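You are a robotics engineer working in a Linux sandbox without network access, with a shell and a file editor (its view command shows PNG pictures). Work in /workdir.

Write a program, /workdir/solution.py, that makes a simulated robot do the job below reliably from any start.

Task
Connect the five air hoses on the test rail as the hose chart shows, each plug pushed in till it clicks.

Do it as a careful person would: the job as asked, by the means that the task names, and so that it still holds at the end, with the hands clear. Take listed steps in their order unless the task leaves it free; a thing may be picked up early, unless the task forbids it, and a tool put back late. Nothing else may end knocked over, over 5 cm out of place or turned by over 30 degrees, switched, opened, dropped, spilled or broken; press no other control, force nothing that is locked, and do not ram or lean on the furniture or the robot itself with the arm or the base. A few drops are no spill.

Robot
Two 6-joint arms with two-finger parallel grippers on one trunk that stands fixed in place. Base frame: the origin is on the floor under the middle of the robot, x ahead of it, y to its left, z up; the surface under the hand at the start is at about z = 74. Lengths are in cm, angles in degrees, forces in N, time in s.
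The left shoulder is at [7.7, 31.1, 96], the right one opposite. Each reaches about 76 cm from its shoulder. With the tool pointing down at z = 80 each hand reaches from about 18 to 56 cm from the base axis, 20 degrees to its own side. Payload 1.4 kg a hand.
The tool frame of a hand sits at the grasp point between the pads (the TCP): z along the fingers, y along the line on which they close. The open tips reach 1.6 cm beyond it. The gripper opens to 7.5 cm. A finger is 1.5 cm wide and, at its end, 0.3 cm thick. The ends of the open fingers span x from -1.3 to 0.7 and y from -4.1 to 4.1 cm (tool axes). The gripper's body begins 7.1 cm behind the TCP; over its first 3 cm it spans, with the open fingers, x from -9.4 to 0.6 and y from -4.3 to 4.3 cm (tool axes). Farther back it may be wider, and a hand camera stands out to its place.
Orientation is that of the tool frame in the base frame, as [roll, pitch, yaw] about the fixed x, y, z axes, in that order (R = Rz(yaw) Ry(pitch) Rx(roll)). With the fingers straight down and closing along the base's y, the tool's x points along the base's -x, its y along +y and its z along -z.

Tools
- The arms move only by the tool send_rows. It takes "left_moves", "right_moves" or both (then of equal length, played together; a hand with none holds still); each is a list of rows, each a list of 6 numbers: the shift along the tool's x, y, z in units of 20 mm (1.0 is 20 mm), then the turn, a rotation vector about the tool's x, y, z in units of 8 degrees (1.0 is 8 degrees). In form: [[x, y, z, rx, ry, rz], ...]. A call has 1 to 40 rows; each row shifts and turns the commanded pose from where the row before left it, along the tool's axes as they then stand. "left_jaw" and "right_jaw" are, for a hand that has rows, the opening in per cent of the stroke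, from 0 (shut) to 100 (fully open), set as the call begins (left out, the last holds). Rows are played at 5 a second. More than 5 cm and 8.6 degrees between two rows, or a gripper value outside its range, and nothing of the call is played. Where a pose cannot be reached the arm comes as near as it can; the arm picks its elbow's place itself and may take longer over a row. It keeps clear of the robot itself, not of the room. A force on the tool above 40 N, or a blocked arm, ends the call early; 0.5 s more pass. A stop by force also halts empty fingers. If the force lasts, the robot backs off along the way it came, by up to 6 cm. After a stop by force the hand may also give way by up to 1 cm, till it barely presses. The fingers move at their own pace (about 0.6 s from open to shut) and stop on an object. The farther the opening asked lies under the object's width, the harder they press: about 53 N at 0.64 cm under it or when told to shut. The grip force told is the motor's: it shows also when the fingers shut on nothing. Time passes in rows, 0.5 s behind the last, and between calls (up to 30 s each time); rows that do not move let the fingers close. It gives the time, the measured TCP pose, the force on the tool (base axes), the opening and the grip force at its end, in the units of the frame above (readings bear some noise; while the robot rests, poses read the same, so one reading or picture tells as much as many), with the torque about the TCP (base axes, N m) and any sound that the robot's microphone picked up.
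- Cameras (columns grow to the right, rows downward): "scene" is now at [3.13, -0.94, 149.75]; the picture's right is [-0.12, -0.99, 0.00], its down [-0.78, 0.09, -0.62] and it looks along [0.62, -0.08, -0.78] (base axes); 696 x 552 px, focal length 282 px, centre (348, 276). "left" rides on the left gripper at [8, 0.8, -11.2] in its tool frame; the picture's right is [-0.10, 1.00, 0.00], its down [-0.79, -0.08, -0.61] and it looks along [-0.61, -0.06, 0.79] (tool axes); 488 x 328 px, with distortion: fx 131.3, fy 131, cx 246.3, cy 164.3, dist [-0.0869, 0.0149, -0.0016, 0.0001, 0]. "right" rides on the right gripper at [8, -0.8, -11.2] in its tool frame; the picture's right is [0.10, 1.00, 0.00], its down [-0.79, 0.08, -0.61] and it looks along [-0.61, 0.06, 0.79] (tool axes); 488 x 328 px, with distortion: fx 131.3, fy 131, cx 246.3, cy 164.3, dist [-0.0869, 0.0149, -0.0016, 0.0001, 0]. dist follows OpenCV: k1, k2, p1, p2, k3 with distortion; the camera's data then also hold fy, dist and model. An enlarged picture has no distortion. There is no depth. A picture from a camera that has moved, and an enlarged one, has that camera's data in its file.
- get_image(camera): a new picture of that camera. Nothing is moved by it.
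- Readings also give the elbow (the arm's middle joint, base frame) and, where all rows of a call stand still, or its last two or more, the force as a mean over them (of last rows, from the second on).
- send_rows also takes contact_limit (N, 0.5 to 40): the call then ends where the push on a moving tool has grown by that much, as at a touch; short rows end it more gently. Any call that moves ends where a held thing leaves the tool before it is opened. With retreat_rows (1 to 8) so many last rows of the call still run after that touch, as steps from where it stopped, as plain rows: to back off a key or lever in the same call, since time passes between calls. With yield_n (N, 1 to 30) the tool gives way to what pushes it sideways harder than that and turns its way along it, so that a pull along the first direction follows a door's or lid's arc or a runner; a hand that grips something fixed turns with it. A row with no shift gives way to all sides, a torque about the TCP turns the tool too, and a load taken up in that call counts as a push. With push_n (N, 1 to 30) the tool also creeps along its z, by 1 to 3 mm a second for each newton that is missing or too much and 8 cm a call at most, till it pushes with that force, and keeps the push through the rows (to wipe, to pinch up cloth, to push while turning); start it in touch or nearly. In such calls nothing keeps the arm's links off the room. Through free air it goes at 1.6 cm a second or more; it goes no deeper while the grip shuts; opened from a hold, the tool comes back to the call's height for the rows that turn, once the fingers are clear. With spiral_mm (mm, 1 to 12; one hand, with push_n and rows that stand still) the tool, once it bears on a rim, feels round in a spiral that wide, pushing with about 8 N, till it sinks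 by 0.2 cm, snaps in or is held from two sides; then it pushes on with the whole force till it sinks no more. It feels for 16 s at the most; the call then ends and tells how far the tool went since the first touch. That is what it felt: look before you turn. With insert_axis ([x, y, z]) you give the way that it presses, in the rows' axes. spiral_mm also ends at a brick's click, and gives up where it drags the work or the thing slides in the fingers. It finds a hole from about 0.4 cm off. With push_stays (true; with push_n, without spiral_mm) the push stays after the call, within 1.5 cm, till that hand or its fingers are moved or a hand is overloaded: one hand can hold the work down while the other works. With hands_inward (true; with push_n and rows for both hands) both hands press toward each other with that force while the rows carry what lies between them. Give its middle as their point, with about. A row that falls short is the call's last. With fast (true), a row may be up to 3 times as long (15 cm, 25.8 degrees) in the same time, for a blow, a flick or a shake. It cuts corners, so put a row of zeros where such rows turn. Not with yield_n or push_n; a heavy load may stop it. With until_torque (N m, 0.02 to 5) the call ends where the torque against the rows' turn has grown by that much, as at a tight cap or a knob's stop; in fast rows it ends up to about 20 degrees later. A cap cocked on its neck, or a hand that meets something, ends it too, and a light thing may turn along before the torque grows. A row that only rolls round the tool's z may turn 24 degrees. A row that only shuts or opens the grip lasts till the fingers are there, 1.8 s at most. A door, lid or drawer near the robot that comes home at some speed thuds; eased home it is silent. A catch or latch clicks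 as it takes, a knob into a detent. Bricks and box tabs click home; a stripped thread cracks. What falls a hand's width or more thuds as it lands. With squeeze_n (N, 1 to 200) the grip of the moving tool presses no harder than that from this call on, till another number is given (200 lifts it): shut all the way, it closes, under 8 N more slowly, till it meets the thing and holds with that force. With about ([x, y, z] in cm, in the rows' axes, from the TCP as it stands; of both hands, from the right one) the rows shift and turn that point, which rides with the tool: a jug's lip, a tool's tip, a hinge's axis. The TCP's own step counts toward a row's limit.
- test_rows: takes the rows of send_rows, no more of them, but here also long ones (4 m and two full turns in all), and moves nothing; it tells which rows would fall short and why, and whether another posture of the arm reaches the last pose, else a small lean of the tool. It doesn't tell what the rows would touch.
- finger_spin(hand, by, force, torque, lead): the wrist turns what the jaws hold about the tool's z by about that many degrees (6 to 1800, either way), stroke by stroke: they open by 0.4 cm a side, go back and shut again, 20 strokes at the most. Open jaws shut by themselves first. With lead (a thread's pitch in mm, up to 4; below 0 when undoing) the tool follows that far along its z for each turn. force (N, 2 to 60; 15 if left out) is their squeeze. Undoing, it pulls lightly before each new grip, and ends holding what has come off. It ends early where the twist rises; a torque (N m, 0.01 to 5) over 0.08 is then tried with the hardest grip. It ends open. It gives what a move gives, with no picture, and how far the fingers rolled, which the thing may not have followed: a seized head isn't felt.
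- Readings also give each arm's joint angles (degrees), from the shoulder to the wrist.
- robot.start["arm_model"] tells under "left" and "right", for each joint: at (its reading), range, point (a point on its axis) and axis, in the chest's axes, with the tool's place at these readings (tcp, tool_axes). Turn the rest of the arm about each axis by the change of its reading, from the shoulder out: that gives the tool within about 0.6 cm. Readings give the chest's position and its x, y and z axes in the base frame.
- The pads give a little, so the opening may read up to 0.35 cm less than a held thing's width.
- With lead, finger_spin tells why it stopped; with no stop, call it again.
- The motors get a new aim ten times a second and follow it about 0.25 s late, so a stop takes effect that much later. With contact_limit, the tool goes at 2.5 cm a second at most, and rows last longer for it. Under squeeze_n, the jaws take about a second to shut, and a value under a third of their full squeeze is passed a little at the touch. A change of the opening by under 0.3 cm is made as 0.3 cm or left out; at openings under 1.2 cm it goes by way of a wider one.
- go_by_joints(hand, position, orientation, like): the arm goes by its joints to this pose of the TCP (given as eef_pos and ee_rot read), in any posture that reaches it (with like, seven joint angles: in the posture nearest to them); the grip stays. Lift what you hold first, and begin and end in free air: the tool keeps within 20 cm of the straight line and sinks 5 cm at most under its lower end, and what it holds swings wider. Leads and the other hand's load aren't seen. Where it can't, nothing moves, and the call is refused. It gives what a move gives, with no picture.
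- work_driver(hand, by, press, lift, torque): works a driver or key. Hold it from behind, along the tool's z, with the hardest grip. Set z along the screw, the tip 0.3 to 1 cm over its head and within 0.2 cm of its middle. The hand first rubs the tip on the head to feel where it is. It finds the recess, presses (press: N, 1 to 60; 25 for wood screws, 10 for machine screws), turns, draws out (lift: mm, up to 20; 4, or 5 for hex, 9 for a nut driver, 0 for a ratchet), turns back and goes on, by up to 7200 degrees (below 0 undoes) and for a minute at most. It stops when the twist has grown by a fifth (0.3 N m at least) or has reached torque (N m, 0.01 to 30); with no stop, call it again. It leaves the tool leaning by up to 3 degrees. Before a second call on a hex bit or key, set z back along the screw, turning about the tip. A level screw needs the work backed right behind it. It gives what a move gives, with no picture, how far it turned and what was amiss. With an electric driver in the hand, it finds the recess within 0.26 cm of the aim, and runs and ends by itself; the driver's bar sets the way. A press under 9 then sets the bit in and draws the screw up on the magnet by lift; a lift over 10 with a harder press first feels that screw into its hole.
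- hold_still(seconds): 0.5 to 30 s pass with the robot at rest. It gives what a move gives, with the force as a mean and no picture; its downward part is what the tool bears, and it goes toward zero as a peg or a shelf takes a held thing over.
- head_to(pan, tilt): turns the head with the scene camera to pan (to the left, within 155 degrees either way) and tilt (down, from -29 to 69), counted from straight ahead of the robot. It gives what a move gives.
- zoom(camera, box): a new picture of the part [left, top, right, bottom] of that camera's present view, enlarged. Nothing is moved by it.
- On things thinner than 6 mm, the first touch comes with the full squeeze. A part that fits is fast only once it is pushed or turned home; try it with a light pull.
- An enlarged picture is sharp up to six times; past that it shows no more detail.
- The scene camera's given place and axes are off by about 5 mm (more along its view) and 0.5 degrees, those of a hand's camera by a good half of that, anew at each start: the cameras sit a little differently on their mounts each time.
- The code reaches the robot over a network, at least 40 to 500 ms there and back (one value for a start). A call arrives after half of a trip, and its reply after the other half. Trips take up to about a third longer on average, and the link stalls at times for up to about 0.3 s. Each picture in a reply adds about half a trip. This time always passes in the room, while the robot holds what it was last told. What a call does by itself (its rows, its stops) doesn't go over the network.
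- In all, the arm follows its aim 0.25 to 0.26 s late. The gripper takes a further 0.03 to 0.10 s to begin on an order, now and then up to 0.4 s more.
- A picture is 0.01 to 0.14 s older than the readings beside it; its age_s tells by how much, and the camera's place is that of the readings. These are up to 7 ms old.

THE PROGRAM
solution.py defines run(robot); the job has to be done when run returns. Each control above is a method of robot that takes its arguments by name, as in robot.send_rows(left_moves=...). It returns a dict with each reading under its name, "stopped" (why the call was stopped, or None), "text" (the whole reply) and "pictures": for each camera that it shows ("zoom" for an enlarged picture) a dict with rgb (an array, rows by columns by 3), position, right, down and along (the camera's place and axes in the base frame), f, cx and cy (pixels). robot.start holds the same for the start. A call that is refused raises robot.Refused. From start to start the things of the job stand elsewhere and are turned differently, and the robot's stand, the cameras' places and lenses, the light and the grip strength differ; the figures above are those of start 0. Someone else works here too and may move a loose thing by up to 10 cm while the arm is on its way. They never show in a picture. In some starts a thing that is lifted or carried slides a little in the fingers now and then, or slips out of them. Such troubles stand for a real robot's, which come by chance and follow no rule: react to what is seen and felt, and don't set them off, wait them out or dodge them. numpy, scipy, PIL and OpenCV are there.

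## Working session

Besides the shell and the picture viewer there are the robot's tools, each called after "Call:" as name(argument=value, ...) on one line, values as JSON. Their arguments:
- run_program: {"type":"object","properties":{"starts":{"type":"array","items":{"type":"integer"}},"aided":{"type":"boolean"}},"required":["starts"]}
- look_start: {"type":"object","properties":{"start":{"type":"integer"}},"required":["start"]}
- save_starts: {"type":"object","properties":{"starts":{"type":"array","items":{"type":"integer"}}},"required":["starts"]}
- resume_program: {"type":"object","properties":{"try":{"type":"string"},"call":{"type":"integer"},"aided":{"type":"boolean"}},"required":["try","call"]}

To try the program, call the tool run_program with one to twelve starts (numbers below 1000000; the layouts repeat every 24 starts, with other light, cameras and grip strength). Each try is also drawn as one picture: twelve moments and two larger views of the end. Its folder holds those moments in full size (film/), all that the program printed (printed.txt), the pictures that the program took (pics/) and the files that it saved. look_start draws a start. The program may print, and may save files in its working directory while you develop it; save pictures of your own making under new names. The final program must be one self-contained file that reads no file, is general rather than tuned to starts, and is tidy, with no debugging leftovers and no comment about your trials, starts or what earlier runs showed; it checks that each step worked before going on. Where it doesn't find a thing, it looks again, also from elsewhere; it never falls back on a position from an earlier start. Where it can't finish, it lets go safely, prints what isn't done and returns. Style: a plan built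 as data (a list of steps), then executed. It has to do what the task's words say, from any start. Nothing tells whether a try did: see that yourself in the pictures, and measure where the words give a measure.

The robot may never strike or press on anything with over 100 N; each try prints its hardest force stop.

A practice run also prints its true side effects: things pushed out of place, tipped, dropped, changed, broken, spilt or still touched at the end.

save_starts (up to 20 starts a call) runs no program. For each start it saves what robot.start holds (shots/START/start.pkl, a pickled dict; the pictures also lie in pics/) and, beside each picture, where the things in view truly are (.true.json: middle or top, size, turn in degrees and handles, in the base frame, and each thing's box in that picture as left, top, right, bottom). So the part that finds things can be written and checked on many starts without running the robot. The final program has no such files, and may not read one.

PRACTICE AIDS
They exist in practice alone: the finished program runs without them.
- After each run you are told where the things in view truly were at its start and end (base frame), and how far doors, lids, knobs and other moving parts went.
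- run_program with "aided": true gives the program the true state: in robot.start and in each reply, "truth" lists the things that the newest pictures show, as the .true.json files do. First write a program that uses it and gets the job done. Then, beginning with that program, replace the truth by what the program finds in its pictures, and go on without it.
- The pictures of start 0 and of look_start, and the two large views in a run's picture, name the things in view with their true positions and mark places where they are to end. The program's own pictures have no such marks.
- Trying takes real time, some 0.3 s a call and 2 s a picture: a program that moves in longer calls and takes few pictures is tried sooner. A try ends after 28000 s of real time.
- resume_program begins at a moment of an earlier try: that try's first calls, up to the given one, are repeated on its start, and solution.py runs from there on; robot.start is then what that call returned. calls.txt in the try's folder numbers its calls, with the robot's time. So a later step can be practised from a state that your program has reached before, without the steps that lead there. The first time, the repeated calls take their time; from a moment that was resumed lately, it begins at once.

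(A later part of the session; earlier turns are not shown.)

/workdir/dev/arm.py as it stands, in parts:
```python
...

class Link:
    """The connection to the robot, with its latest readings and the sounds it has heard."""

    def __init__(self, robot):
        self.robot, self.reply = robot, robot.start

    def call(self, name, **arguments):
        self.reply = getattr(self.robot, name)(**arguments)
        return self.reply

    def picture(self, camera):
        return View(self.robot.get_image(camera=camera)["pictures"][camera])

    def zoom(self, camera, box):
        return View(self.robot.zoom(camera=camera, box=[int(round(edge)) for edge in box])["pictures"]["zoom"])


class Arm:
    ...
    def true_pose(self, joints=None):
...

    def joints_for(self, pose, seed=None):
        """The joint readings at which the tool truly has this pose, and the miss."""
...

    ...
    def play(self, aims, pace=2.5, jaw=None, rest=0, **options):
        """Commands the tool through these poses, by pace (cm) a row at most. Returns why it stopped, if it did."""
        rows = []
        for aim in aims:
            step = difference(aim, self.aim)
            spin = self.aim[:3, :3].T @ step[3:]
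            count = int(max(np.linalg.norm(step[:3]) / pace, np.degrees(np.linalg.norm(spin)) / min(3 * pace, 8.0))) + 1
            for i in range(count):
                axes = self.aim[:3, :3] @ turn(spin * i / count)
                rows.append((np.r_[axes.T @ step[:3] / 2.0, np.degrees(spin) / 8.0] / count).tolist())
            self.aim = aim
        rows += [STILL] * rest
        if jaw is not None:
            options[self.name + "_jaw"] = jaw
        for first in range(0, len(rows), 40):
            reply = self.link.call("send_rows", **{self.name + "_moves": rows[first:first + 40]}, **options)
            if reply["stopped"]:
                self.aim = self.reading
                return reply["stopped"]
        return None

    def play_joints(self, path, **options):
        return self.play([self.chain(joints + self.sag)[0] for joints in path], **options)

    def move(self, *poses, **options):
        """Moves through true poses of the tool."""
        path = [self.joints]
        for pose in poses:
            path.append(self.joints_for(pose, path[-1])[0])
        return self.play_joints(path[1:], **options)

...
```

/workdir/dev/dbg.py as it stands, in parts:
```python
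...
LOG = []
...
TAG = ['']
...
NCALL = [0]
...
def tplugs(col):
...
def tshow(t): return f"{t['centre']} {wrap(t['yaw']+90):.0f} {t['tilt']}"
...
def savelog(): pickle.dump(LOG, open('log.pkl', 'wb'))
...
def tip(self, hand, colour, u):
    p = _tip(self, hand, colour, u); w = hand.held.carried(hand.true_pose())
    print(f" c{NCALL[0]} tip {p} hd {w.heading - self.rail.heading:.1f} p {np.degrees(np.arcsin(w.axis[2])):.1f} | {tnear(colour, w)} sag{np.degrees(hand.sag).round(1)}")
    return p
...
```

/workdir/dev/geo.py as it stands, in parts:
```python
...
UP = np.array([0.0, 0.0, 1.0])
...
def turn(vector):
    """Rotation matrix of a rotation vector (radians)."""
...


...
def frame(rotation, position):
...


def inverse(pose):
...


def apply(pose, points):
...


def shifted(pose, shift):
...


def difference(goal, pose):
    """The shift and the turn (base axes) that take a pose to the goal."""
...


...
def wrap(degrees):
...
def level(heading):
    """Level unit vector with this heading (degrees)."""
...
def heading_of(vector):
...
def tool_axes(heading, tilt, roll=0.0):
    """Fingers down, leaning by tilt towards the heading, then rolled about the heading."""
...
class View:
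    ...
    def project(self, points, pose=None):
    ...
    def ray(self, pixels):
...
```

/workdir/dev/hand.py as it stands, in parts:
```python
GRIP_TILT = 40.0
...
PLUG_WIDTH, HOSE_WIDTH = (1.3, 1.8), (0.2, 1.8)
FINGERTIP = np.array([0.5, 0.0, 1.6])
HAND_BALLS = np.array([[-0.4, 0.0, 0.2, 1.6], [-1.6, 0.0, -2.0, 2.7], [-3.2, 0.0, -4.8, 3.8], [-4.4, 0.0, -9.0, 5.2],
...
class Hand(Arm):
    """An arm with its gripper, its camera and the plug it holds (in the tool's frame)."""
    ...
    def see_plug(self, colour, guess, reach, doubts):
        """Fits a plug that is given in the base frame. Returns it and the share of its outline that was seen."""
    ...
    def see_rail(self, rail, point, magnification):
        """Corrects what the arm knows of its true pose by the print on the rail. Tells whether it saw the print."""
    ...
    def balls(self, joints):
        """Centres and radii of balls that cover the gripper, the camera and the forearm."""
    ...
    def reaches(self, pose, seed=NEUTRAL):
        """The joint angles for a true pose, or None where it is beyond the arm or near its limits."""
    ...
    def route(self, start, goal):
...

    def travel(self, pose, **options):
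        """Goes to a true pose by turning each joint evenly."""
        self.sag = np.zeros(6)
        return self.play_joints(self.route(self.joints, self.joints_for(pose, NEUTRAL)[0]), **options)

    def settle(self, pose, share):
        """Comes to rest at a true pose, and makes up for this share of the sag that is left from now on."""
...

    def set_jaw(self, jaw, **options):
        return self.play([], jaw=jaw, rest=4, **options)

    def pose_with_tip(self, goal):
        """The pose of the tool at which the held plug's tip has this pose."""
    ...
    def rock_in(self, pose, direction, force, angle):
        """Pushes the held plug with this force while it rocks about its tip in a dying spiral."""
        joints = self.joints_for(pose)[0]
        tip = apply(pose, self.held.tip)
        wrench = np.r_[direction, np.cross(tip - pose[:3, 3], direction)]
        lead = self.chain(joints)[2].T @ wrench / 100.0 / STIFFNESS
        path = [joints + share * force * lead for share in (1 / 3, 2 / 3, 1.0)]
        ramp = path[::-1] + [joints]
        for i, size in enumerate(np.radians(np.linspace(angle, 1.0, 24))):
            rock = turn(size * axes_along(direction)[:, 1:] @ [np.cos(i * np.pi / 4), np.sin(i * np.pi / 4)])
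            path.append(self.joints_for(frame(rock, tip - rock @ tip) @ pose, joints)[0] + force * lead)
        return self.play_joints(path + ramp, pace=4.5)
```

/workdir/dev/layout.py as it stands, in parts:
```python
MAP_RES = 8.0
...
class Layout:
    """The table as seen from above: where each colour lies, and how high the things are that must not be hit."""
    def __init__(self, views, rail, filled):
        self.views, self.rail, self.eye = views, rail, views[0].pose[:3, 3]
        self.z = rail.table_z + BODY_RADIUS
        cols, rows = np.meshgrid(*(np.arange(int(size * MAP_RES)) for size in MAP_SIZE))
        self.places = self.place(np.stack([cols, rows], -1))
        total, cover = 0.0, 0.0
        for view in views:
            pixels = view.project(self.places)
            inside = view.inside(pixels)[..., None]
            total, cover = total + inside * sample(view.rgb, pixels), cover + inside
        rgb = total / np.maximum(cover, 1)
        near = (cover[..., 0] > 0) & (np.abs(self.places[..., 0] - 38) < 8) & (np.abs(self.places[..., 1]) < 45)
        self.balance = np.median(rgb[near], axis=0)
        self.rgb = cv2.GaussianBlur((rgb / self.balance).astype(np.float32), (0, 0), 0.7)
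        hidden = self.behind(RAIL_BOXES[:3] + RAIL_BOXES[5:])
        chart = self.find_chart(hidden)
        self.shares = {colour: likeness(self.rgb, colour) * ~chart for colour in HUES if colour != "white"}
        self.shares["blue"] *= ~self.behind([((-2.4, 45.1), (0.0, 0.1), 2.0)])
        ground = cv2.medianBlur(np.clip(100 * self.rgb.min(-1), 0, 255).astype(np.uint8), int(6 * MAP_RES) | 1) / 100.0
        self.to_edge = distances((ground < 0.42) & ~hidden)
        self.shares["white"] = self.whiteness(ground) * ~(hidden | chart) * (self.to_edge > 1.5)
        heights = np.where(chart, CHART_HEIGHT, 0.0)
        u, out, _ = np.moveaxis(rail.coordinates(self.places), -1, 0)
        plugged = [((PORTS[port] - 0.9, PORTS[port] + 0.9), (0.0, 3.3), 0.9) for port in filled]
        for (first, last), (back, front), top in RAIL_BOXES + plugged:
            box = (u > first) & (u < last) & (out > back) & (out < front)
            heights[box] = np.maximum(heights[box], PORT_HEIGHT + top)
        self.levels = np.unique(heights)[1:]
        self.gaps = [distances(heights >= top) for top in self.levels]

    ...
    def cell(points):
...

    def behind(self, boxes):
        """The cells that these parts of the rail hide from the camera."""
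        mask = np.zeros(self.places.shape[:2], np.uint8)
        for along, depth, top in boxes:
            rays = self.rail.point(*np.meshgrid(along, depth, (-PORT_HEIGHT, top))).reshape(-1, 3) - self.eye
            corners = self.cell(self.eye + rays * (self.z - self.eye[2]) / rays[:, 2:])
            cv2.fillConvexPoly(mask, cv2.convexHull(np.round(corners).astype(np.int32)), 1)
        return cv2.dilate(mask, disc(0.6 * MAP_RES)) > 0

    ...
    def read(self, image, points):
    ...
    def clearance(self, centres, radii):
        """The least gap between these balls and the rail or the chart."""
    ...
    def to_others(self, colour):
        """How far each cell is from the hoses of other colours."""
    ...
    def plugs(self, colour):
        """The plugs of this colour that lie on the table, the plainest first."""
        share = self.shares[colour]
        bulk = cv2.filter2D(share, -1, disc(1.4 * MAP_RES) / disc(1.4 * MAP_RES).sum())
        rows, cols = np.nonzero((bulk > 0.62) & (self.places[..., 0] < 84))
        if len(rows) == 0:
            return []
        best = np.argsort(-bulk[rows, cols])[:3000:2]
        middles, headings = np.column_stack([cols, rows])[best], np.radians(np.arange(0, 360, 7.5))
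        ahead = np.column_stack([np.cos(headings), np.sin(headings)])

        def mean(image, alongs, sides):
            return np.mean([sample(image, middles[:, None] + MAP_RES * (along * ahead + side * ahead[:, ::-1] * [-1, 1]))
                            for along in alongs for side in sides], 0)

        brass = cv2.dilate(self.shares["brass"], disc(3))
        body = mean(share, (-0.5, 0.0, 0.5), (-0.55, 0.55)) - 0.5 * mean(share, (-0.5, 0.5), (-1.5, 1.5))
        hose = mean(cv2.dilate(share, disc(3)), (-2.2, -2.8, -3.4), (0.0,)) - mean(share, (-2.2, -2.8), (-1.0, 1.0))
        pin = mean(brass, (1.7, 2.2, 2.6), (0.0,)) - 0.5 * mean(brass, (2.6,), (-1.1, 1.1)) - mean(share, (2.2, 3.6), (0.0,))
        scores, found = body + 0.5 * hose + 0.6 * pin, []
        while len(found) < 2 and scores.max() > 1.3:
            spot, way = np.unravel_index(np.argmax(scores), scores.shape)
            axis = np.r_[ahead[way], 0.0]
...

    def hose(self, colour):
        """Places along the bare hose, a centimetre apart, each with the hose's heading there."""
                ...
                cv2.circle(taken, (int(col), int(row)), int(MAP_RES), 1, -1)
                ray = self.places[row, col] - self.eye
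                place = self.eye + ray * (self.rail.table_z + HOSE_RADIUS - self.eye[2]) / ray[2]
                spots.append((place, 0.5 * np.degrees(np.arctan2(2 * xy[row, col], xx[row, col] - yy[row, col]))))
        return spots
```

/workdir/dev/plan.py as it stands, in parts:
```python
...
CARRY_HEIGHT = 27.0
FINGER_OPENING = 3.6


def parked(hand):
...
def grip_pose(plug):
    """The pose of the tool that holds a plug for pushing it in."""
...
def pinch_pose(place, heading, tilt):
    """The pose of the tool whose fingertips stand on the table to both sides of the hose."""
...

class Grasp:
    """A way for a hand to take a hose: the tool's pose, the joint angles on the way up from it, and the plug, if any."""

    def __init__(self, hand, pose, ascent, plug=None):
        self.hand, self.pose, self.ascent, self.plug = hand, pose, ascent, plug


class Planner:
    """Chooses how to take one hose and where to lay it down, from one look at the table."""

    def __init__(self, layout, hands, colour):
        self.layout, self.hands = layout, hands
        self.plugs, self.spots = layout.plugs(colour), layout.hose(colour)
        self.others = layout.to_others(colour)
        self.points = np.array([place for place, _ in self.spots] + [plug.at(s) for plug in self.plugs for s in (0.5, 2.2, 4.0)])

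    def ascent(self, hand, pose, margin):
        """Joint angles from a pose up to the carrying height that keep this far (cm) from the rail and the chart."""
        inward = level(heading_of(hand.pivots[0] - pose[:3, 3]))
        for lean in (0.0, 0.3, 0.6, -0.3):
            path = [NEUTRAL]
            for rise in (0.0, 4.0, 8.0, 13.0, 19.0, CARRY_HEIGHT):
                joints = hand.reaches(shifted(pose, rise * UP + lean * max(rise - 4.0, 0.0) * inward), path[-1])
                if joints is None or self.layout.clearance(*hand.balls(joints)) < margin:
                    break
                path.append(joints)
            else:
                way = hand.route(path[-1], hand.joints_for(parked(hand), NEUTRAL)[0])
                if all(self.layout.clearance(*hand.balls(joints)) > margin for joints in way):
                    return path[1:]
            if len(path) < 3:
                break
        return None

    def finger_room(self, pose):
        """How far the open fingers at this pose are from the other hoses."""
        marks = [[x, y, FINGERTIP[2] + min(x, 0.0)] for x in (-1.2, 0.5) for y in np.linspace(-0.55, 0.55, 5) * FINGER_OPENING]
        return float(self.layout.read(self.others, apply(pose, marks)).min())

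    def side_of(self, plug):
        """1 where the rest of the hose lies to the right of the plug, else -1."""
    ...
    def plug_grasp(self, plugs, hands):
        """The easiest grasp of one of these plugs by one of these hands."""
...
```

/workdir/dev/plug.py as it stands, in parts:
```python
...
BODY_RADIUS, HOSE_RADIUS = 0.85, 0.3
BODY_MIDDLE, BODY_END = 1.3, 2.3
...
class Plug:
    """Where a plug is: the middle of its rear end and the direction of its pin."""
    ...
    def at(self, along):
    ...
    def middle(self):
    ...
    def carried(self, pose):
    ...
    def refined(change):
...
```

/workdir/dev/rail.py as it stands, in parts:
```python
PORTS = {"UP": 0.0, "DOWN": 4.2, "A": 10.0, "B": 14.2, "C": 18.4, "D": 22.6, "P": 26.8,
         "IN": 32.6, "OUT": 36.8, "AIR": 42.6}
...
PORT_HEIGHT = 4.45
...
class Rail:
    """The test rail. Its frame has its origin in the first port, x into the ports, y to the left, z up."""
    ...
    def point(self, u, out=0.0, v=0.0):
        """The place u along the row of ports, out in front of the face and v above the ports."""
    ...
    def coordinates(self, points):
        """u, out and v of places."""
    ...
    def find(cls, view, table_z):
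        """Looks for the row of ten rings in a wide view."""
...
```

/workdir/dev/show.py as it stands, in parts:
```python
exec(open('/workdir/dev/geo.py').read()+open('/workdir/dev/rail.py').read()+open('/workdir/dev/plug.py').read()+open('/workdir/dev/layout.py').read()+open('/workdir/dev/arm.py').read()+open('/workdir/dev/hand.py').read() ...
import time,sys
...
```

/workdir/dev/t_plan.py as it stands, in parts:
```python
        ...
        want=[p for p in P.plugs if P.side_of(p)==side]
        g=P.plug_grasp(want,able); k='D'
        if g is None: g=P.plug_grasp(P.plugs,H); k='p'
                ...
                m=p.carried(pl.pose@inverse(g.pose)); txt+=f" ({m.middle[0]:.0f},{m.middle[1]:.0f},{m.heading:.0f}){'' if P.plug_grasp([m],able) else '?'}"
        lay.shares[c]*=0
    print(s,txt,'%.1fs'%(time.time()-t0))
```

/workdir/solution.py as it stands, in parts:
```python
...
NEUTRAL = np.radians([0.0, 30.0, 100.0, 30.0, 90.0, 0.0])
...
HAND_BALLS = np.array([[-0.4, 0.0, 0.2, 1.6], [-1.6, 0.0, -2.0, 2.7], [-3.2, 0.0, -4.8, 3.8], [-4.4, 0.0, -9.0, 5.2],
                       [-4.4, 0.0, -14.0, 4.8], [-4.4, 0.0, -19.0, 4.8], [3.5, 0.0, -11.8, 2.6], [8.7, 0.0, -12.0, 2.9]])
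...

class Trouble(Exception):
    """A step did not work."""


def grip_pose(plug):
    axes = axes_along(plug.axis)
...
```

View /workdir/pics/a.png

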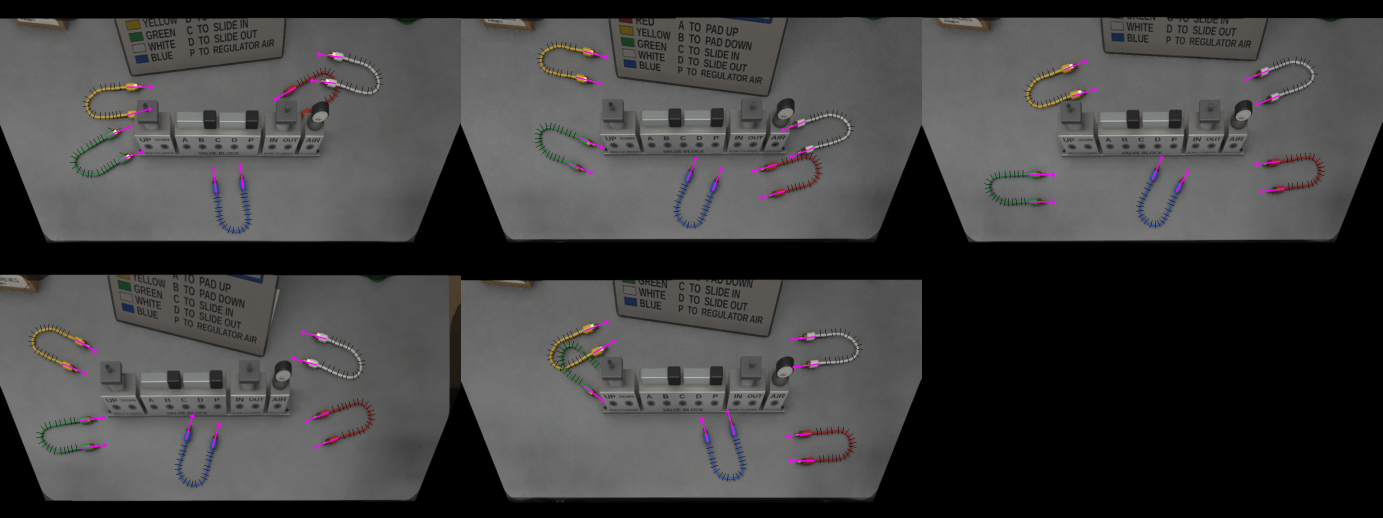

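```bash
cd /workdir/dev; python - <<'E'
s=open('plan.py').read()
i=s.index("class Grasp:")
s=s[:i]+'''class Grasp:
    """A way for a hand to hold a hose: the tool's pose, the joint angles on the way up from it, and the plug, if any."""

    def __init__(self, hand, pose, ascent, cost, opening=FINGER_OPENING, plug=None):
        self.hand, self.pose, self.ascent, self.cost, self.opening, self.plug = hand, pose, ascent, cost, opening, plug


class Planner:
    """Chooses how to take one hose and where to lay it down, from one look at the table."""

    def __init__(self, layout, hands, colour):
        self.layout, self.hands = layout, hands
        self.plugs, self.spots = layout.plugs(colour), layout.hose(colour)
        self.others = layout.to_others(colour)
        self.points = np.array([place for place, _ in self.spots] + [plug.at(s) for plug in self.plugs for s in (0.5, 2.2, 4.0)])

    def ascent(self, hand, pose, margin):
        """Joint angles from a pose up to the carrying height that keep this far (cm) from the rail and the chart."""
        inward = level(heading_of(hand.pivots[0] - pose[:3, 3]))
        for lean in (0.0, 0.3, 0.6, -0.3):
            path = [NEUTRAL]
            for rise in (0.0, 4.0, 8.0, 13.0, 19.0, CARRY_HEIGHT):
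                joints = hand.reaches(shifted(pose, rise * UP + lean * max(rise - 4.0, 0.0) * inward), path[-1])
                if joints is None or self.layout.clearance(*hand.balls(joints)) < margin:
                    break
                path.append(joints)
            else:
                way = hand.route(path[-1], hand.joints_for(parked(hand), NEUTRAL)[0])
                if all(self.layout.clearance(*hand.balls(joints)) > margin for joints in way):
                    return path[1:]
            if len(path) < 3:
                break
        return None

    def finger_room(self, pose, opening):
        """How far the open fingers at this pose are from the other hoses."""
        marks = [[x, y, FINGERTIP[2] + min(x, 0.0)] for x in (-1.2, 0.5) for y in np.linspace(-0.55, 0.55, 7) * opening]
        return float(self.layout.read(self.others, apply(pose, marks)).min())

    def side_of(self, plug):
        """1 where the rest of the hose lies to the right of the plug, else -1."""
        return -np.sign(apply(inverse(plug.pose), self.points)[:, 1].mean())

    def plug_grasps(self, plugs, hands):
        """The grasps of these plugs by these hands, the easiest first."""
        grasps = []
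        for hand in hands:
            for plug in plugs:
                pose = grip_pose(plug)
                ascent = self.ascent(hand, pose, 0.4) if self.finger_room(pose, FINGER_OPENING) > 0.3 else None
                if ascent:
                    grasps.append(Grasp(hand, pose, ascent, 0.5 * hand.strain(plug.middle, plug.heading), plug=plug))
        return sorted(grasps, key=lambda grasp: grasp.cost)

    def hose_grasps(self):
        """The easiest grasps of the bare hose, one for each hand and heading."""
        options, grasps = [], {}
        for hand, (place, along), skew, back, tilt in product(self.hands, self.spots, SKEWS, (0.0, 180.0), TILTS):
            heading, opening = wrap(along + skew + back), FINGER_OPENING + abs(skew) / 28.0
            strain = hand.strain(place, heading, tilt)
            if strain < 3.5:
                pose = pinch_pose(place, heading, tilt)
                room = self.finger_room(pose, opening)
                gap = float(self.layout.clearance(apply(pose, HAND_BALLS[:, :3]), HAND_BALLS[:, 3]))
                if room > 0.3 and gap > 1.0:
                    cost = 1.0 + 0.5 * strain + 1.0 / room + 4.0 / gap + (skew / 35.0) ** 2 + (tilt > 42.0) * 0.3
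                    options.append((cost, gap, hand, pose, opening, (hand.name, round(heading / 25.0))))
        for cost, gap, hand, pose, opening, kind in sorted(options, key=lambda option: option[0])[:400]:
            ascent = None if kind in grasps else self.ascent(hand, pose, min(0.7 * gap, 2.5))
            if ascent:
                grasps[kind] = Grasp(hand, pose, ascent, cost, opening)
        return list(grasps.values())[:8]

    def placing(self, grasp, plug, hands):
        """Where to lay the grasped hose down, so that one of these hands can take this plug of it."""
        layout, held = self.layout, grasp.pose[:3, 3]
        heading, tilt = heading_of(grasp.pose[:3, 1]) - 90.0, np.degrees(np.arccos(-grasp.pose[2, 2]))
        xs, ys = np.meshgrid(np.arange(27.0, 56.0, 1.5), np.arange(-48.0, 49.0, 1.5))
        goals, options = np.column_stack([xs.ravel(), ys.ravel(), np.full(xs.size, held[2])]), []
        for swing in np.arange(-180.0, 180.0, 12.0):
            spin = turn(np.radians(swing) * UP)
            points = goals[:, None] + (self.points - held) @ spin.T
            places, pointing = goals + spin @ (plug.middle - held), plug.heading + swing
            room = np.minimum(layout.read(layout.gaps[0], points), layout.read(layout.to_edge, points)).min(1)
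            apart = layout.read(self.others, points).min(1)
            strain = grasp.hand.strain(goals, heading + swing, tilt)
            cost = (0.5 * strain + 1.5 * np.min([hand.strain(places, pointing) for hand in hands], 0)
                    + (np.maximum(6.0 - room, 0) / 2.5) ** 2 + (np.maximum(4.5 - apart, 0) / 2.0) ** 2
                    + 99.0 * ((room < 2.0) | (strain > 2.6)))
            options += [(cost[i], frame(spin @ grasp.pose[:3, :3], goals[i])) for i in np.argsort(cost)[:10] if cost[i] < 99.0]
        for cost, pose in sorted(options, key=lambda option: option[0])[:80]:
            ascent = self.ascent(grasp.hand, pose, 1.0)
            if ascent:
                return Grasp(grasp.hand, pose, ascent, cost, grasp.opening)
        return None

    def transfer(self, plugs, hands):
        """The best pair of a grasp and a placing that brings one of these plugs to one of these hands."""
        pairs = []
        for grasp in self.plug_grasps(self.plugs, self.hands) + self.hose_grasps():
            stand_in = Plug(grasp.pose[:3, 3], level(heading_of(grasp.pose[:3, 1]) - 90.0))
            placing = self.placing(grasp, (plugs + self.plugs + [stand_in])[0], hands)
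            if placing:
                pairs.append((grasp, placing))
        return min(pairs, key=lambda pair: pair[0].cost + pair[1].cost, default=None)
'''
s=s.replace("FINGER_OPENING = 3.6\n","FINGER_OPENING = 3.6\nSKEWS, TILTS = (0.0, -22.0, 22.0, -45.0, 45.0), (0.0, 15.0, 30.0, 40.0, 45.0)\n")
open('plan.py','w').write(s)
s=open('geo.py').read()
s="from itertools import product\n\n"+s
open('geo.py','w').write(s)
s=open('t_plan.py').read()
i=s.index("        g=P.plug_grasp(want"); j=s.index("        lay.shares[c]*=0")
s=s[:i]+'''        g=P.plug_grasps(want,able)
        txt+=f" | {c[0]}{len(able)}{len(want)} "
        if g: txt+='D'+g[0].hand.name[0]
        else:
            r=P.transfer(want,able)
            if r is None: txt+='NONE'
            else:
                g,pl=r; txt+=('p' if g.plug else 'h')+g.hand.name[0]
                if not g.plug: txt+=f" t{np.degrees(np.arccos(-g.pose[2,2])):.0f} k{(g.opening-3.6)*28:.0f} c{min(lay.clearance(*g.hand.balls(q)) for q in g.ascent):.0f}"
                p=(want or P.plugs)[0]; m=p.carried(pl.pose@inverse(g.pose)); txt+=f" ({m.middle[0]:.0f},{m.middle[1]:.0f},{m.heading:.0f}){'' if P.plug_grasps([m],able) else '?'}"
'''+s[j:]
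open('t_plan.py','w').write(s)
E
python t_plan.py
```

```text
0  | b11 Dr | r11 hr t15 k22 c10 (41,-5,-74) | w11 pr (50,-44,-17) | g21 hl t40 k0 c17 (34,-8,-69) | y11 hl t40 k0 c13 (52,39,-6) 17.6s
1  | b11 Dr | r10 hr t45 k22 c6 (41,21,72)? | w11 hr t40 k0 c10 (48,-49,-2) | g21 Dl | y11 hl t40 k0 c11 (48,52,18) 5.0s
2  | b21 Dr | r11 hr t15 k0 c7 (40,-6,-82) | w21 hr t40 k0 c11 (49,-51,-14) | g21 Dl | y11 hl t45 k0 c14 (42,0,-76) 8.0s
3  | b11 Dr | r11 hr t15 k0 c8 (41,-5,-75) | w11 hr t40 k0 c15 (51,-41,16) | g21 hl t40 k0 c16 (51,41,-4) | y11 hl t45 k45 c4 (48,32,-57) 13.5s
4  | b11 Dr | r11 pr (41,-2,-38) | w11 hr t40 k0 c16 (39,5,86) | g21 Dl | y11 hl t45 k0 c18 (50,44,-9) 9.4s
5  | b11 pl (41,-5,6) | r11 hr t15 k0 c4 (41,-6,-72) | w11 hr t40 k0 c17 (52,-43,-2) | g21 hl t40 k0 c19 (33,-7,-80) | y11 pl (49,47,19) 14.6s
6  | b11 Dr | r11 pr (42,-5,-40) | w11 hr t40 k0 c16 (51,-43,1) | g21 Dl | y11 hl t40 k0 c15 (51,47,9) 10.1s
7  | b11 Dr | r11 hr t15 k0 c13 (39,-6,-82) | w11 hr t45 k0 c12 (41,-0,76) | g21 hl t15 k0 c18 (51,36,-6) | y11 hl t40 k0 c9 (50,51,17) 11.9s
8  | b11 Dr | r11 hr t15 k0 c15 (39,-6,-90) | w11 hr t40 k0 c5 (50,-49,-16) | g21 hl t40 k0 c12 (32,-6,-84) | y11 pl (49,46,17) 14.0s
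9  | b11 Dr | r11 hr t30 k0 c5 (41,-3,-74) | w11 hr t40 k0 c10 (51,-45,-4) | g11 hl t40 k0 c7 (41,2,76) | y21 hl t40 k0 c15 (39,-2,-81) 11.7s
10  | b11 Dr | r11 hr t15 k0 c9 (40,-6,-75) | w11 hr t40 k0 c14 (38,5,86) | g21 Dl | y11 hl t40 k0 c20 (50,48,6) 6.7s
11  | b11 Dr | r11 pr (42,-2,-36) | w11 hr t40 k0 c17 (51,-42,1) | g21 hl t40 k0 c9 (51,36,-20) | y11 hl t40 k0 c11 (52,41,-1) 14.4s
12  | b11 Dr | r11 hr t15 k0 c7 (41,-5,-66) | w11 hr t40 k0 c11 (50,-48,-9) | g11 pl (42,-3,13) | y21 hl t40 k0 c18 (53,35,-11) 11.2s
13  | b11 Dr | r11 pr (42,-8,-45) | w11 hr t40 k0 c17 (48,-50,-6) | g11 pl (43,0,18) | y21 hl t40 k0 c13 (52,42,-1) 15.0s
14  | b11 Dr | r11 hr t30 k0 c11 (40,-4,-84) | w11 hr t40 k0 c10 (50,-44,9) | g11 hl t15 k0 c10 (41,5,75) | y21 hl t40 k0 c18 (52,38,-9) 10.8s
15  | b11 Dr | r11 hr t15 k0 c7 (41,-5,-70) | w11 hr t40 k0 c19 (50,-48,-9) | g11 hl t15 k0 c9 (41,5,70) | y21 hl t45 k22 c4 (51,38,-16) 12.9s
16  | b21 Dl | r11 hr t15 k0 c12 (40,-5,-68) | w21 hr t40 k0 c17 (42,2,63) | g21 hl t30 k0 c16 (33,-7,-71) | y11 hl t45 k0 c12 (45,41,-48) 11.4s
17  | b11 Dr | r11 hr t15 k0 c10 (38,-7,-93) | w11 hr t40 k0 c11 (52,-41,3) | g21 hl t15 k0 c12 (51,34,-6) | y11 hl t40 k0 c19 (49,47,-1) 13.4s
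18  | b11 Dr | r11 hr t15 k0 c8 (39,-6,-80) | w11 hr t40 k0 c18 (49,-49,-6) | g21 hl t30 k0 c16 (52,38,-3) | y11 hl t40 k0 c13 (51,47,12) 11.0s
19  | b11 Dr | r11 hr t15 k0 c11 (41,-5,-72) | w11 hr t45 k0 c11 (46,-41,36) | g11 hl t15 k22 c10 (41,7,81) | y21 pl (52,38,7) 12.3s
20  | b11 Dr | r11 hr t15 k0 c13 (41,-5,-78) | w11 hr t40 k0 c15 (51,-42,13) | g21 hl t40 k45 c4 (46,32,-56) | y11 hl t40 k0 c12 (52,43,5) 13.7s
21  | b11 Dr | r11 pr (42,6,-2) | w11 hr t40 k0 c16 (50,-44,1) | g21 Dl | y11 hl t40 k0 c11 (48,51,8) 12.7s
22  | b11 Dr | r11 pr (42,-5,-38) | w20 hr t40 k0 c12 (52,-35,12) | g20 hl t40 k0 c3 (49,44,3) | y11 hl t40 k0 c15 (49,46,-13) 13.2s
23  | b11 Dr | r11 hr t15 k0 c11 (41,-5,-63) | w11 hr t40 k0 c19 (49,-47,-6) | g21 Dl | y11 hl t40 k0 c9 (51,43,-6) 9.8s
```

```bash
cd /workdir/dev; python - <<'E'
s=open('arm.py').read()
s=s.replace('''class Link:''','''class Trouble(Exception):
    """Something did not work as it should."""


class Link:''')
s=s.replace('by pace (cm) a row at most. Returns why it stopped, if it did."""','by pace (cm) a row at most."""')
s=s.replace('''                return reply["stopped"]
        return None
''','''                raise Trouble(f"the {self.name} arm stopped: {reply['stopped']}")
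''')
s=s.replace("        return self.play([self.chain","        self.play([self.chain").replace("        return self.play_joints(path[1:]","        self.play_joints(path[1:]")
open('arm.py','w').write(s)
s=open('hand.py').read()
s=s.replace("        return self.play_joints(self.route(self.joints, self.joints_for(pose, NEUTRAL)[0]), **options)","        self.play_joints(self.route(self.joints, joints), **options)")
s=s.replace('''    def travel(self, pose, **options):
        """Goes to a true pose by turning each joint evenly."""''','''    def travel(self, joints, **options):
        """Goes far, by turning each joint evenly."""''')
s=s.replace('''    def set_jaw(self, jaw, **options):
        return self.play([], jaw=jaw, rest=4, **options)''','''    def open_to(self, opening):
        self.play([], jaw=100.0 * opening / STROKE, rest=4)''')
s=s.replace("FINGERTIP = ","STROKE = 7.5\nFINGERTIP = ")
s=s.replace("        return self.play_joints(path + ramp, pace=4.5)","        self.play_joints(path + ramp, pace=4.5)")
open('hand.py','w').write(s)
s=open('layout.py').read()
s=s.replace("        self.levels = np.unique","""        self.plugged = [self.seen_at(rail.point(PORTS[port], 3.1 - BODY_MIDDLE), self.z) for port in filled]
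        self.levels = np.unique""")
s=s.replace('''    def behind(self''','''    def seen_at(self, points, z):
        """Where the camera's rays through these points pass this height."""
        rays = points - self.eye
        return self.eye + rays * (z - self.eye[2]) / rays[..., 2:]

    def behind(self''')
s=s.replace('''            rays = self.rail.point(*np.meshgrid(along, depth, (-PORT_HEIGHT, top))).reshape(-1, 3) - self.eye
            corners = self.cell(self.eye + rays * (self.z - self.eye[2]) / rays[:, 2:])
''','''            corners = self.rail.point(*np.meshgrid(along, depth, (-PORT_HEIGHT, top))).reshape(-1, 3)
            corners = self.cell(self.seen_at(corners, self.z))
''')
s=s.replace('''                ray = self.places[row, col] - self.eye
                place = self.eye + ray * (self.rail.table_z + HOSE_RADIUS - self.eye[2]) / ray[2]
''','''                place = self.seen_at(self.places[row, col], self.rail.table_z + HOSE_RADIUS)
''')
s=s.replace('''        while len(found) < 2''','''        for place in self.plugged:
            scores[np.linalg.norm(middles - self.cell(place), axis=1) < 1.4 * MAP_RES] = 0.0
        while len(found) < 2''')
open('layout.py','w').write(s)
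E
cat > job.py <<'E'


SAFE_HEIGHT = 20.0
CHART = {"blue": ("AIR", "P"), "red": ("UP", "A"), "white": ("OUT", "D"), "green": ("IN", "C"), "yellow": ("DOWN", "B")}
LANDINGS = {"blue": 31.0, "red": 11.0, "white": 23.5, "green": 19.0, "yellow": 15.0}


class Job:
    def __init__(self, robot):
        self.link = Link(robot)
        self.hands = [Hand(self.link, name) for name in ("left", "right")]
        self.table_z = 74.0
        self.rail = self.scene = None
        self.filled = {}

    def raise_to(self, hand, height, **options):
        pose = hand.true_pose()
        rise = self.table_z + height - pose[2, 3]
        if rise > 1.0:
            hand.move(shifted(pose, rise * UP), **options)

    def park(self, hand):
        if np.linalg.norm(difference(parked(hand), hand.true_pose())[:3]) > 4.0:
            self.raise_to(hand, SAFE_HEIGHT, pace=4.0)
            hand.travel(hand.joints_for(parked(hand), NEUTRAL)[0], pace=4.5)

    def scene_view(self, points, least=58.0):
        pixels = self.scene.project(points).reshape(-1, 2)
        middle, half = (pixels.max(0) + pixels.min(0)) / 2, np.maximum((pixels.max(0) - pixels.min(0)) / 2, [least, 0.79 * least])
        return self.link.zoom("scene", np.r_[np.maximum(middle - half, 0), np.minimum(middle + half, self.scene.size)])

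    def survey(self):
        self.link.call("head_to", pan=0, tilt=55)
        for hand in self.hands:
            self.park(hand)
        self.scene = self.link.picture("scene")
        rail = Rail.find(self.scene_view([[44, 36, 78], [44, -36, 78], [64, 0, 78]]), self.table_z)
        self.rail = rail.refined([self.scene_view(rail.point(u)) for u in (6.0, 21.3, 36.6)])
        self.table_z = self.rail.table_z

    def layout(self):
        for hand in self.hands:
            self.park(hand)
        return Layout([self.scene_view([[21, -3 * side, self.table_z], [21, 52 * side, self.table_z], [85, -3 * side, self.table_z]])
                       for side in (1, -1)], self.rail, self.filled)

    def calibrate(self, hand):
        u = 21.3 - 12.0 * hand.side
        pose = frame(tool_axes(self.rail.heading, GRIP_TILT - 10), self.rail.point(u, 7.0, 7.0))
        hand.travel(hand.joints_for(shifted(pose, 9.0 * UP), NEUTRAL)[0], pace=4.5, jaw=100)
        hand.move(pose, pace=3.0)
        hand.calibrated = hand.see_rail(self.rail, self.rail.point(u), 2.0)

    def plug_in(self, colour, port):
        first = colour not in self.filled.values()
        home = grip_pose(Plug(self.rail.point(PORTS[port], 1.0), self.rail.pose[:3, 0]))
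        able = [hand for hand in self.hands if hand.reaches(home) is not None and hand.strain(home[:3, 3], self.rail.heading) < 2.0]
        side = np.sign(LANDINGS[colour] - PORTS[port])
        for _ in range(5):
            planner = Planner(self.layout(), self.hands, colour)
            wanted = [plug for plug in planner.plugs if not first or planner.side_of(plug) == side]
            grasps = planner.plug_grasps(wanted, able)
            if grasps:
                hand = grasps[0].hand
                self.take(grasps[0], colour)
                self.carry(grasps[0], PORTS[port], LANDINGS[colour] if first else None)
                self.insert(hand, colour, PORTS[port])
                self.filled[port] = colour
                self.let_go(hand)
                return
            pair = planner.transfer(wanted, able) if first else None
            if pair is None:
                raise Trouble("no way to take the hose")
            self.take(pair[0], colour)
            self.lift(pair[0])
            self.lay_down(pair[1])

    def take(self, grasp, colour):
        hand, plug = grasp.hand, grasp.plug
        hand.travel(grasp.ascent[-1], pace=4.5, jaw=100.0 * grasp.opening / STROKE)
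        hand.play_joints(grasp.ascent[-2:0:-1], pace=3.0)
        if plug is None:
            hand.settle(shifted(grasp.pose, 2.5 * UP), 0.8)
            hand.move(shifted(grasp.pose, -1.5 * UP), pace=0.8)
            hand.open_to(0.0)
            if not HOSE_WIDTH[0] < hand.read("opening") < HOSE_WIDTH[1]:
                raise Trouble("the fingers did not close on the hose")
            return
        plug, seen = hand.see_plug(colour, plug, 2.2, [1.5, 1.5, 1.0, 10.0, 4.0])
        if seen < 0.5:
            raise Trouble("the plug is not where it was")
        hand.settle(shifted(grip_pose(plug), 1.8 * UP), 0.8)
        plug, seen = hand.see_plug(colour, plug, 0.8, [0.7, 0.7, 0.5, 4.0, 3.0])
        plug = Plug(plug.middle - BODY_MIDDLE * level(plug.heading), level(plug.heading))
        hand.move(shifted(grip_pose(plug), -0.8 * UP), pace=0.7)
        hand.open_to(0.0)
        hand.held = plug.carried(inverse(hand.true_pose()))
        if not PLUG_WIDTH[0] < hand.read("opening") < PLUG_WIDTH[1]:
            raise Trouble("the fingers did not close on the plug")
        hand.move(shifted(grip_pose(plug), 5.0 * UP), pace=1.5)
        self.measure_held(hand, colour, 0.9, [0.6, 0.15, 0.5, 1.5, 2.5])

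    def lift(self, grasp):
        grasp.hand.play_joints(grasp.ascent[2:], pace=2.0)

    def lay_down(self, placing):
        hand = placing.hand
        hand.travel(placing.ascent[-1], pace=2.5, rest=2)
        hand.play_joints(placing.ascent[-2::-1], pace=1.5)
        hand.open_to(placing.opening)
        hand.held = None
        hand.play_joints(placing.ascent[1:], pace=3.0)

    def measure_held(self, hand, colour, reach, doubts):
        tool = hand.true_pose()
        plug, seen = hand.see_plug(colour, hand.held.carried(tool), reach, doubts)
        hand.held = plug.carried(inverse(tool))
        return seen

    def at_port(self, hand, u, out, v=0.0):
        return hand.pose_with_tip(frame(self.rail.pose[:3, :3], self.rail.point(u, out, v)))

    def tip_place(self, hand, colour, u):
        self.measure_held(hand, colour, 0.3, [0.2, 0.1, 0.15, 0.7, 1.5])
        hand.see_rail(self.rail, self.rail.point(u, 0.0, 0.5), 3.0)
        return self.rail.coordinates(apply(hand.true_pose(), hand.held.tip)) - [u, 0.0, 0.0]

    def carry(self, grasp, u, landing):
        hand = grasp.hand
        if landing is None:
            hand.move(shifted(hand.true_pose(), 3.0 * UP), self.at_port(hand, u, 3.0, 4.0), pace=2.0)
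            return
        self.lift(grasp)
        over = landing - 5.0 * np.sign(landing - u)
        hand.travel(hand.joints_for(self.at_port(hand, over, 3.0, CARRY_HEIGHT - PORT_HEIGHT), NEUTRAL)[0], pace=2.5, rest=2)
        for v in (18, 14, 10, 6):
            hand.move(self.at_port(hand, over, 3.0, v), pace=1.5)
            self.link.zoom("scene", [200, 150, 500, 400]); print("  landing", v, [tshow(t) for t in tplugs(self.colour)])
        hand.move(self.at_port(hand, u, 2.5, 3.0), pace=1.5)

    def insert(self, hand, colour, u):
        inward = self.rail.pose[:3, 0]
        for v in (0.0, -0.2, 0.2):
            hand.settle(self.at_port(hand, u, 1.5, 2.0), 0.9)
            self.measure_held(hand, colour, 0.6, [0.4, 0.15, 0.4, 1.5, 3.0])
            hand.see_rail(self.rail, self.rail.point(u, 0.0, 0.5), 3.0)
            for _ in range(4):
                hand.settle(self.at_port(hand, u, 0.65, v), 0.7)
                place = self.tip_place(hand, colour, u)
                if np.hypot(place[0], place[2] - v) < 0.14:
                    break
            hand.settle(self.at_port(hand, u, -0.2, v), 0.0)
            hand.rock_in(self.at_port(hand, u, -0.3, v), inward, 5.0, 2.0)
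            place = self.tip_place(hand, colour, u)
            for force in (18.0, 22.0):
                if place[1] > -0.3:
                    break
                hand.rock_in(self.at_port(hand, u, -0.8, v), inward, force, 6.0)
                snapped = "snap" in self.link.reply["text"]
                place = self.tip_place(hand, colour, u)
                if snapped:
                    return
            hand.move(self.at_port(hand, u, 2.0))
        raise Trouble("the plug does not go in")

    def let_go(self, hand):
        hand.play_joints([hand.joints], pace=1.5)
        hand.open_to(2.7)
        hand.held = None
        hand.move(shifted(hand.true_pose(), 4.0 * UP - 1.5 * self.rail.pose[:3, 0]), pace=1.5)
E
cat >> dbg.py <<'E'
_take = Job.take
def take(self, g, colour):
    self.colour = colour
    print(f"c{NCALL[0]} TAKE {colour} {g.hand.name} {'plug' if g.plug else 'hose'} at {g.pose[:3,3]} hd {heading_of(g.pose[:3,1])-90:.0f} tilt {np.degrees(np.arccos(-g.pose[2,2])):.0f} open {g.opening:.1f} |", [tshow(t) for t in tplugs(colour)])
    _take(self, g, colour)
    if not g.plug: print('   opening', g.hand.read('opening'), 'z', g.hand.true_pose()[2,3] - g.pose[2,3], g.hand.read('contact_force'))
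Job.take = take
_lay = Job.lay_down
def lay(self, g):
    print(f"c{NCALL[0]} LAY at {g.pose[:3,3]} hd {heading_of(g.pose[:3,1])-90:.0f} cost {g.cost:.1f}")
    _lay(self, g)
Job.lay_down = lay
_layout = Job.layout
def layout(self):
    TAG[0] = 'table'; r = _layout(self); TAG[0] = ''; LOG[-1].update(filled=dict(self.filled), rail=self.rail.pose)
    return r
Job.layout = layout
E
sed -i 's/ sag{np.degrees(hand.sag).round(1)}//' dbg.py
cat > exp20.py <<'E'


def run(robot):
    job=Job(robot)
    try:
        job.survey()
        for h in job.hands: job.calibrate(h); job.park(h)
        for colour,ports in CHART.items():
            for port in ports: job.plug_in(colour,port)
    except Trouble as t: print('TROUBLE',t)
    finally:
        job.layout(); savelog()
E
echo 'cd /workdir/dev; ./mk.sh geo.py rail.py plug.py layout.py arm.py hand.py plan.py job.py dbg.py ${1:-exp20.py}; cd ..; python -c "import solution"; date' > b.sh; bash b.sh
```

```text
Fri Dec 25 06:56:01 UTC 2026
```

Call:
run_program(starts=[3], aided=true)

```text
start 3: the program crashed; ended at 456 s after 206 calls; force stops 1, the hardest at 43 N; side effects: ar red hose b is still touched; picture: runs/029_start3/film.png
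truly, at the start (base frame, cm): red air hose middle [43.9, -29.7, 74.5]; red plug middle [37.7, -22.7, 74.8], turned 17.0 degrees; red plug middle [45.0, -20.4, 74.8], turned 17.0 degrees; yellow air hose middle [75.6, 38.0, 74.5]; yellow plug middle [77.2, 28.7, 74.8], turned 166.0 degrees; yellow plug middle [69.8, 30.5, 74.8], turned 166.0 degrees; green air hose middle [52.4, 38.9, 74.5]; green plug middle [52.3, 29.5, 74.8], turned 155.0 degrees; green plug middle [45.3, 32.7, 74.8], turned 156.0 degrees; white air hose middle [55.8, -37.7, 74.5]; white plug middle [49.6, -30.6, 74.8], turned 17.0 degrees; white plug middle [56.8, -28.4, 74.8], turned 17.0 degrees; blue air hose middle [34.0, 0.9, 74.5]; blue plug middle [43.4, 1.2, 74.8], turned -112.0 degrees; blue plug middle [40.6, -5.8, 74.8], turned -112.0 degrees
truly, at the end (base frame, cm): red air hose middle [38.9, 29.6, 87.8]; red plug middle [47.9, 21.5, 78.7], turned -97.0 degrees; red plug middle [37.3, 36.8, 95.9], turned -105.0 degrees; yellow air hose middle [75.6, 38.0, 74.5]; yellow plug middle [77.2, 28.7, 74.8], turned 166.0 degrees; yellow plug middle [69.8, 30.5, 74.8], turned 166.0 degrees; green air hose middle [52.4, 38.9, 74.5]; green plug middle [52.3, 29.5, 74.8], turned 155.0 degrees; green plug middle [45.3, 32.7, 74.8], turned 156.0 degrees; white air hose middle [55.8, -37.7, 74.5]; white plug middle [49.6, -30.6, 74.8], turned 17.0 degrees; white plug middle [56.8, -28.4, 74.8], turned 17.0 degrees; blue air hose middle [40.3, -13.4, 77.8]; blue plug middle [48.1, -5.6, 78.5], turned -89.0 degrees; blue plug middle [48.1, -21.3, 78.5], turned -91.0 degrees
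0.0 p 0.1 | [46.7, 11.3, 78.7] -4 81
 [80] held red q0.56 d[-0.02 -0.    0.02] [46.33 10.37 77.86] 0 90 | [46.5, 11.4, 78.4] -4 81 s1.33
 c188 tip [-0.07  0.75 -0.37] hd -0.2 p -0.1 | [46.5, 11.4, 78.4] -4 81
 [82] held red q0.51 d[0.01 0.   0.01] [46.85 10.46 78.09] -0 88 | [46.9, 11.3, 78.6] -5 80 s1.31
 c192 tip [ 0.09  0.33 -0.22] hd -0.7 p -1.7 | [46.9, 11.3, 78.6] -5 80
 [84] held red q0.53 d[-0.12 -0.02  0.02] [45.33 10.36 80.01] 0 91 | [45.7, 11.5, 80.5] -4 82 s1.45
 [86] held red q0.49 d[-0.03  0.01  0.02] [46.43 10.45 78.52] 0 89 | [46.7, 11.3, 79.0] -4 81 s1.46
 c199 tip [0.05 0.71 0.32] hd -0.1 p -0.5 | [46.7, 11.3, 79.0] -4 81
 [88] held red q0.51 d[-0.04 -0.    0.03] [46.91 10.37 78.37] -0 89 | [47.2, 11.3, 78.8] -5 81 s1.50
 c203 tip [0.04 0.22 0.09] hd -0.5 p -1.1 | [47.2, 11.3, 78.8] -5 81
TROUBLE the plug does not go in
   ! ['stops so far: 1, the hardest at 43 N', 'stopped in row 14 (left hand): the force on the tool passed its limit at 43 N (the readings are from after the']
Traceback (most recent call last):
  File "solution.py", line 1247, in run
    job.layout(); savelog()
    ~~~~~~~~~~^^
  File "solution.py", line 1233, in layout
    TAG[0] = 'table'; r = _layout(self); TAG[0] = ''; LOG[-1].update(filled=dict(self.filled), rail=self.rail.pose)
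                          ~~~~~~~^^^^^^
  File "solution.py", line 1029, in layout
    self.park(hand)
    ~~~~~~~~~^^^^^^
  File "solution.py", line 1011, in park
    hand.travel(hand.joints_for(parked(hand), NEUTRAL)[0], pace=4.5)
    ~~~~~~~~~~~^^^^^^^^^^^^^^^^^^^^^^^^^^^^^^^^^^^^^^^^^^^^^^^^^^^^^
  File "solution.py", line 830, in travel
    self.play_joints(self.route(self.joints, joints), **options)
    ~~~~~~~~~~~~~~~~^^^^^^^^^^^^^^^^^^^^^^^^^^^^^^^^^^^^^^^^^^^^
  File "solution.py", line 746, in play_joints
    self.play([self.chain(joints + self.sag)[0] for joints in path], **options)
    ~~~~~~~~~^^^^^^^^^^^^^^^^^^^^^^^^^^^^^^^^^^^^^^^^^^^^^^^^^^^^^^^^^^^^^^^^^^
  File "solution.py", line 743, in play
    raise Trouble(f"the {self.name} arm stopped: {reply['stopped']}")
<run_path>.Trouble: the left arm stopped: stopped in row 14 (left hand): the force on the tool passed its limit at 43 N (the readings are from after the stop); the commanded pose is now the measured one
```

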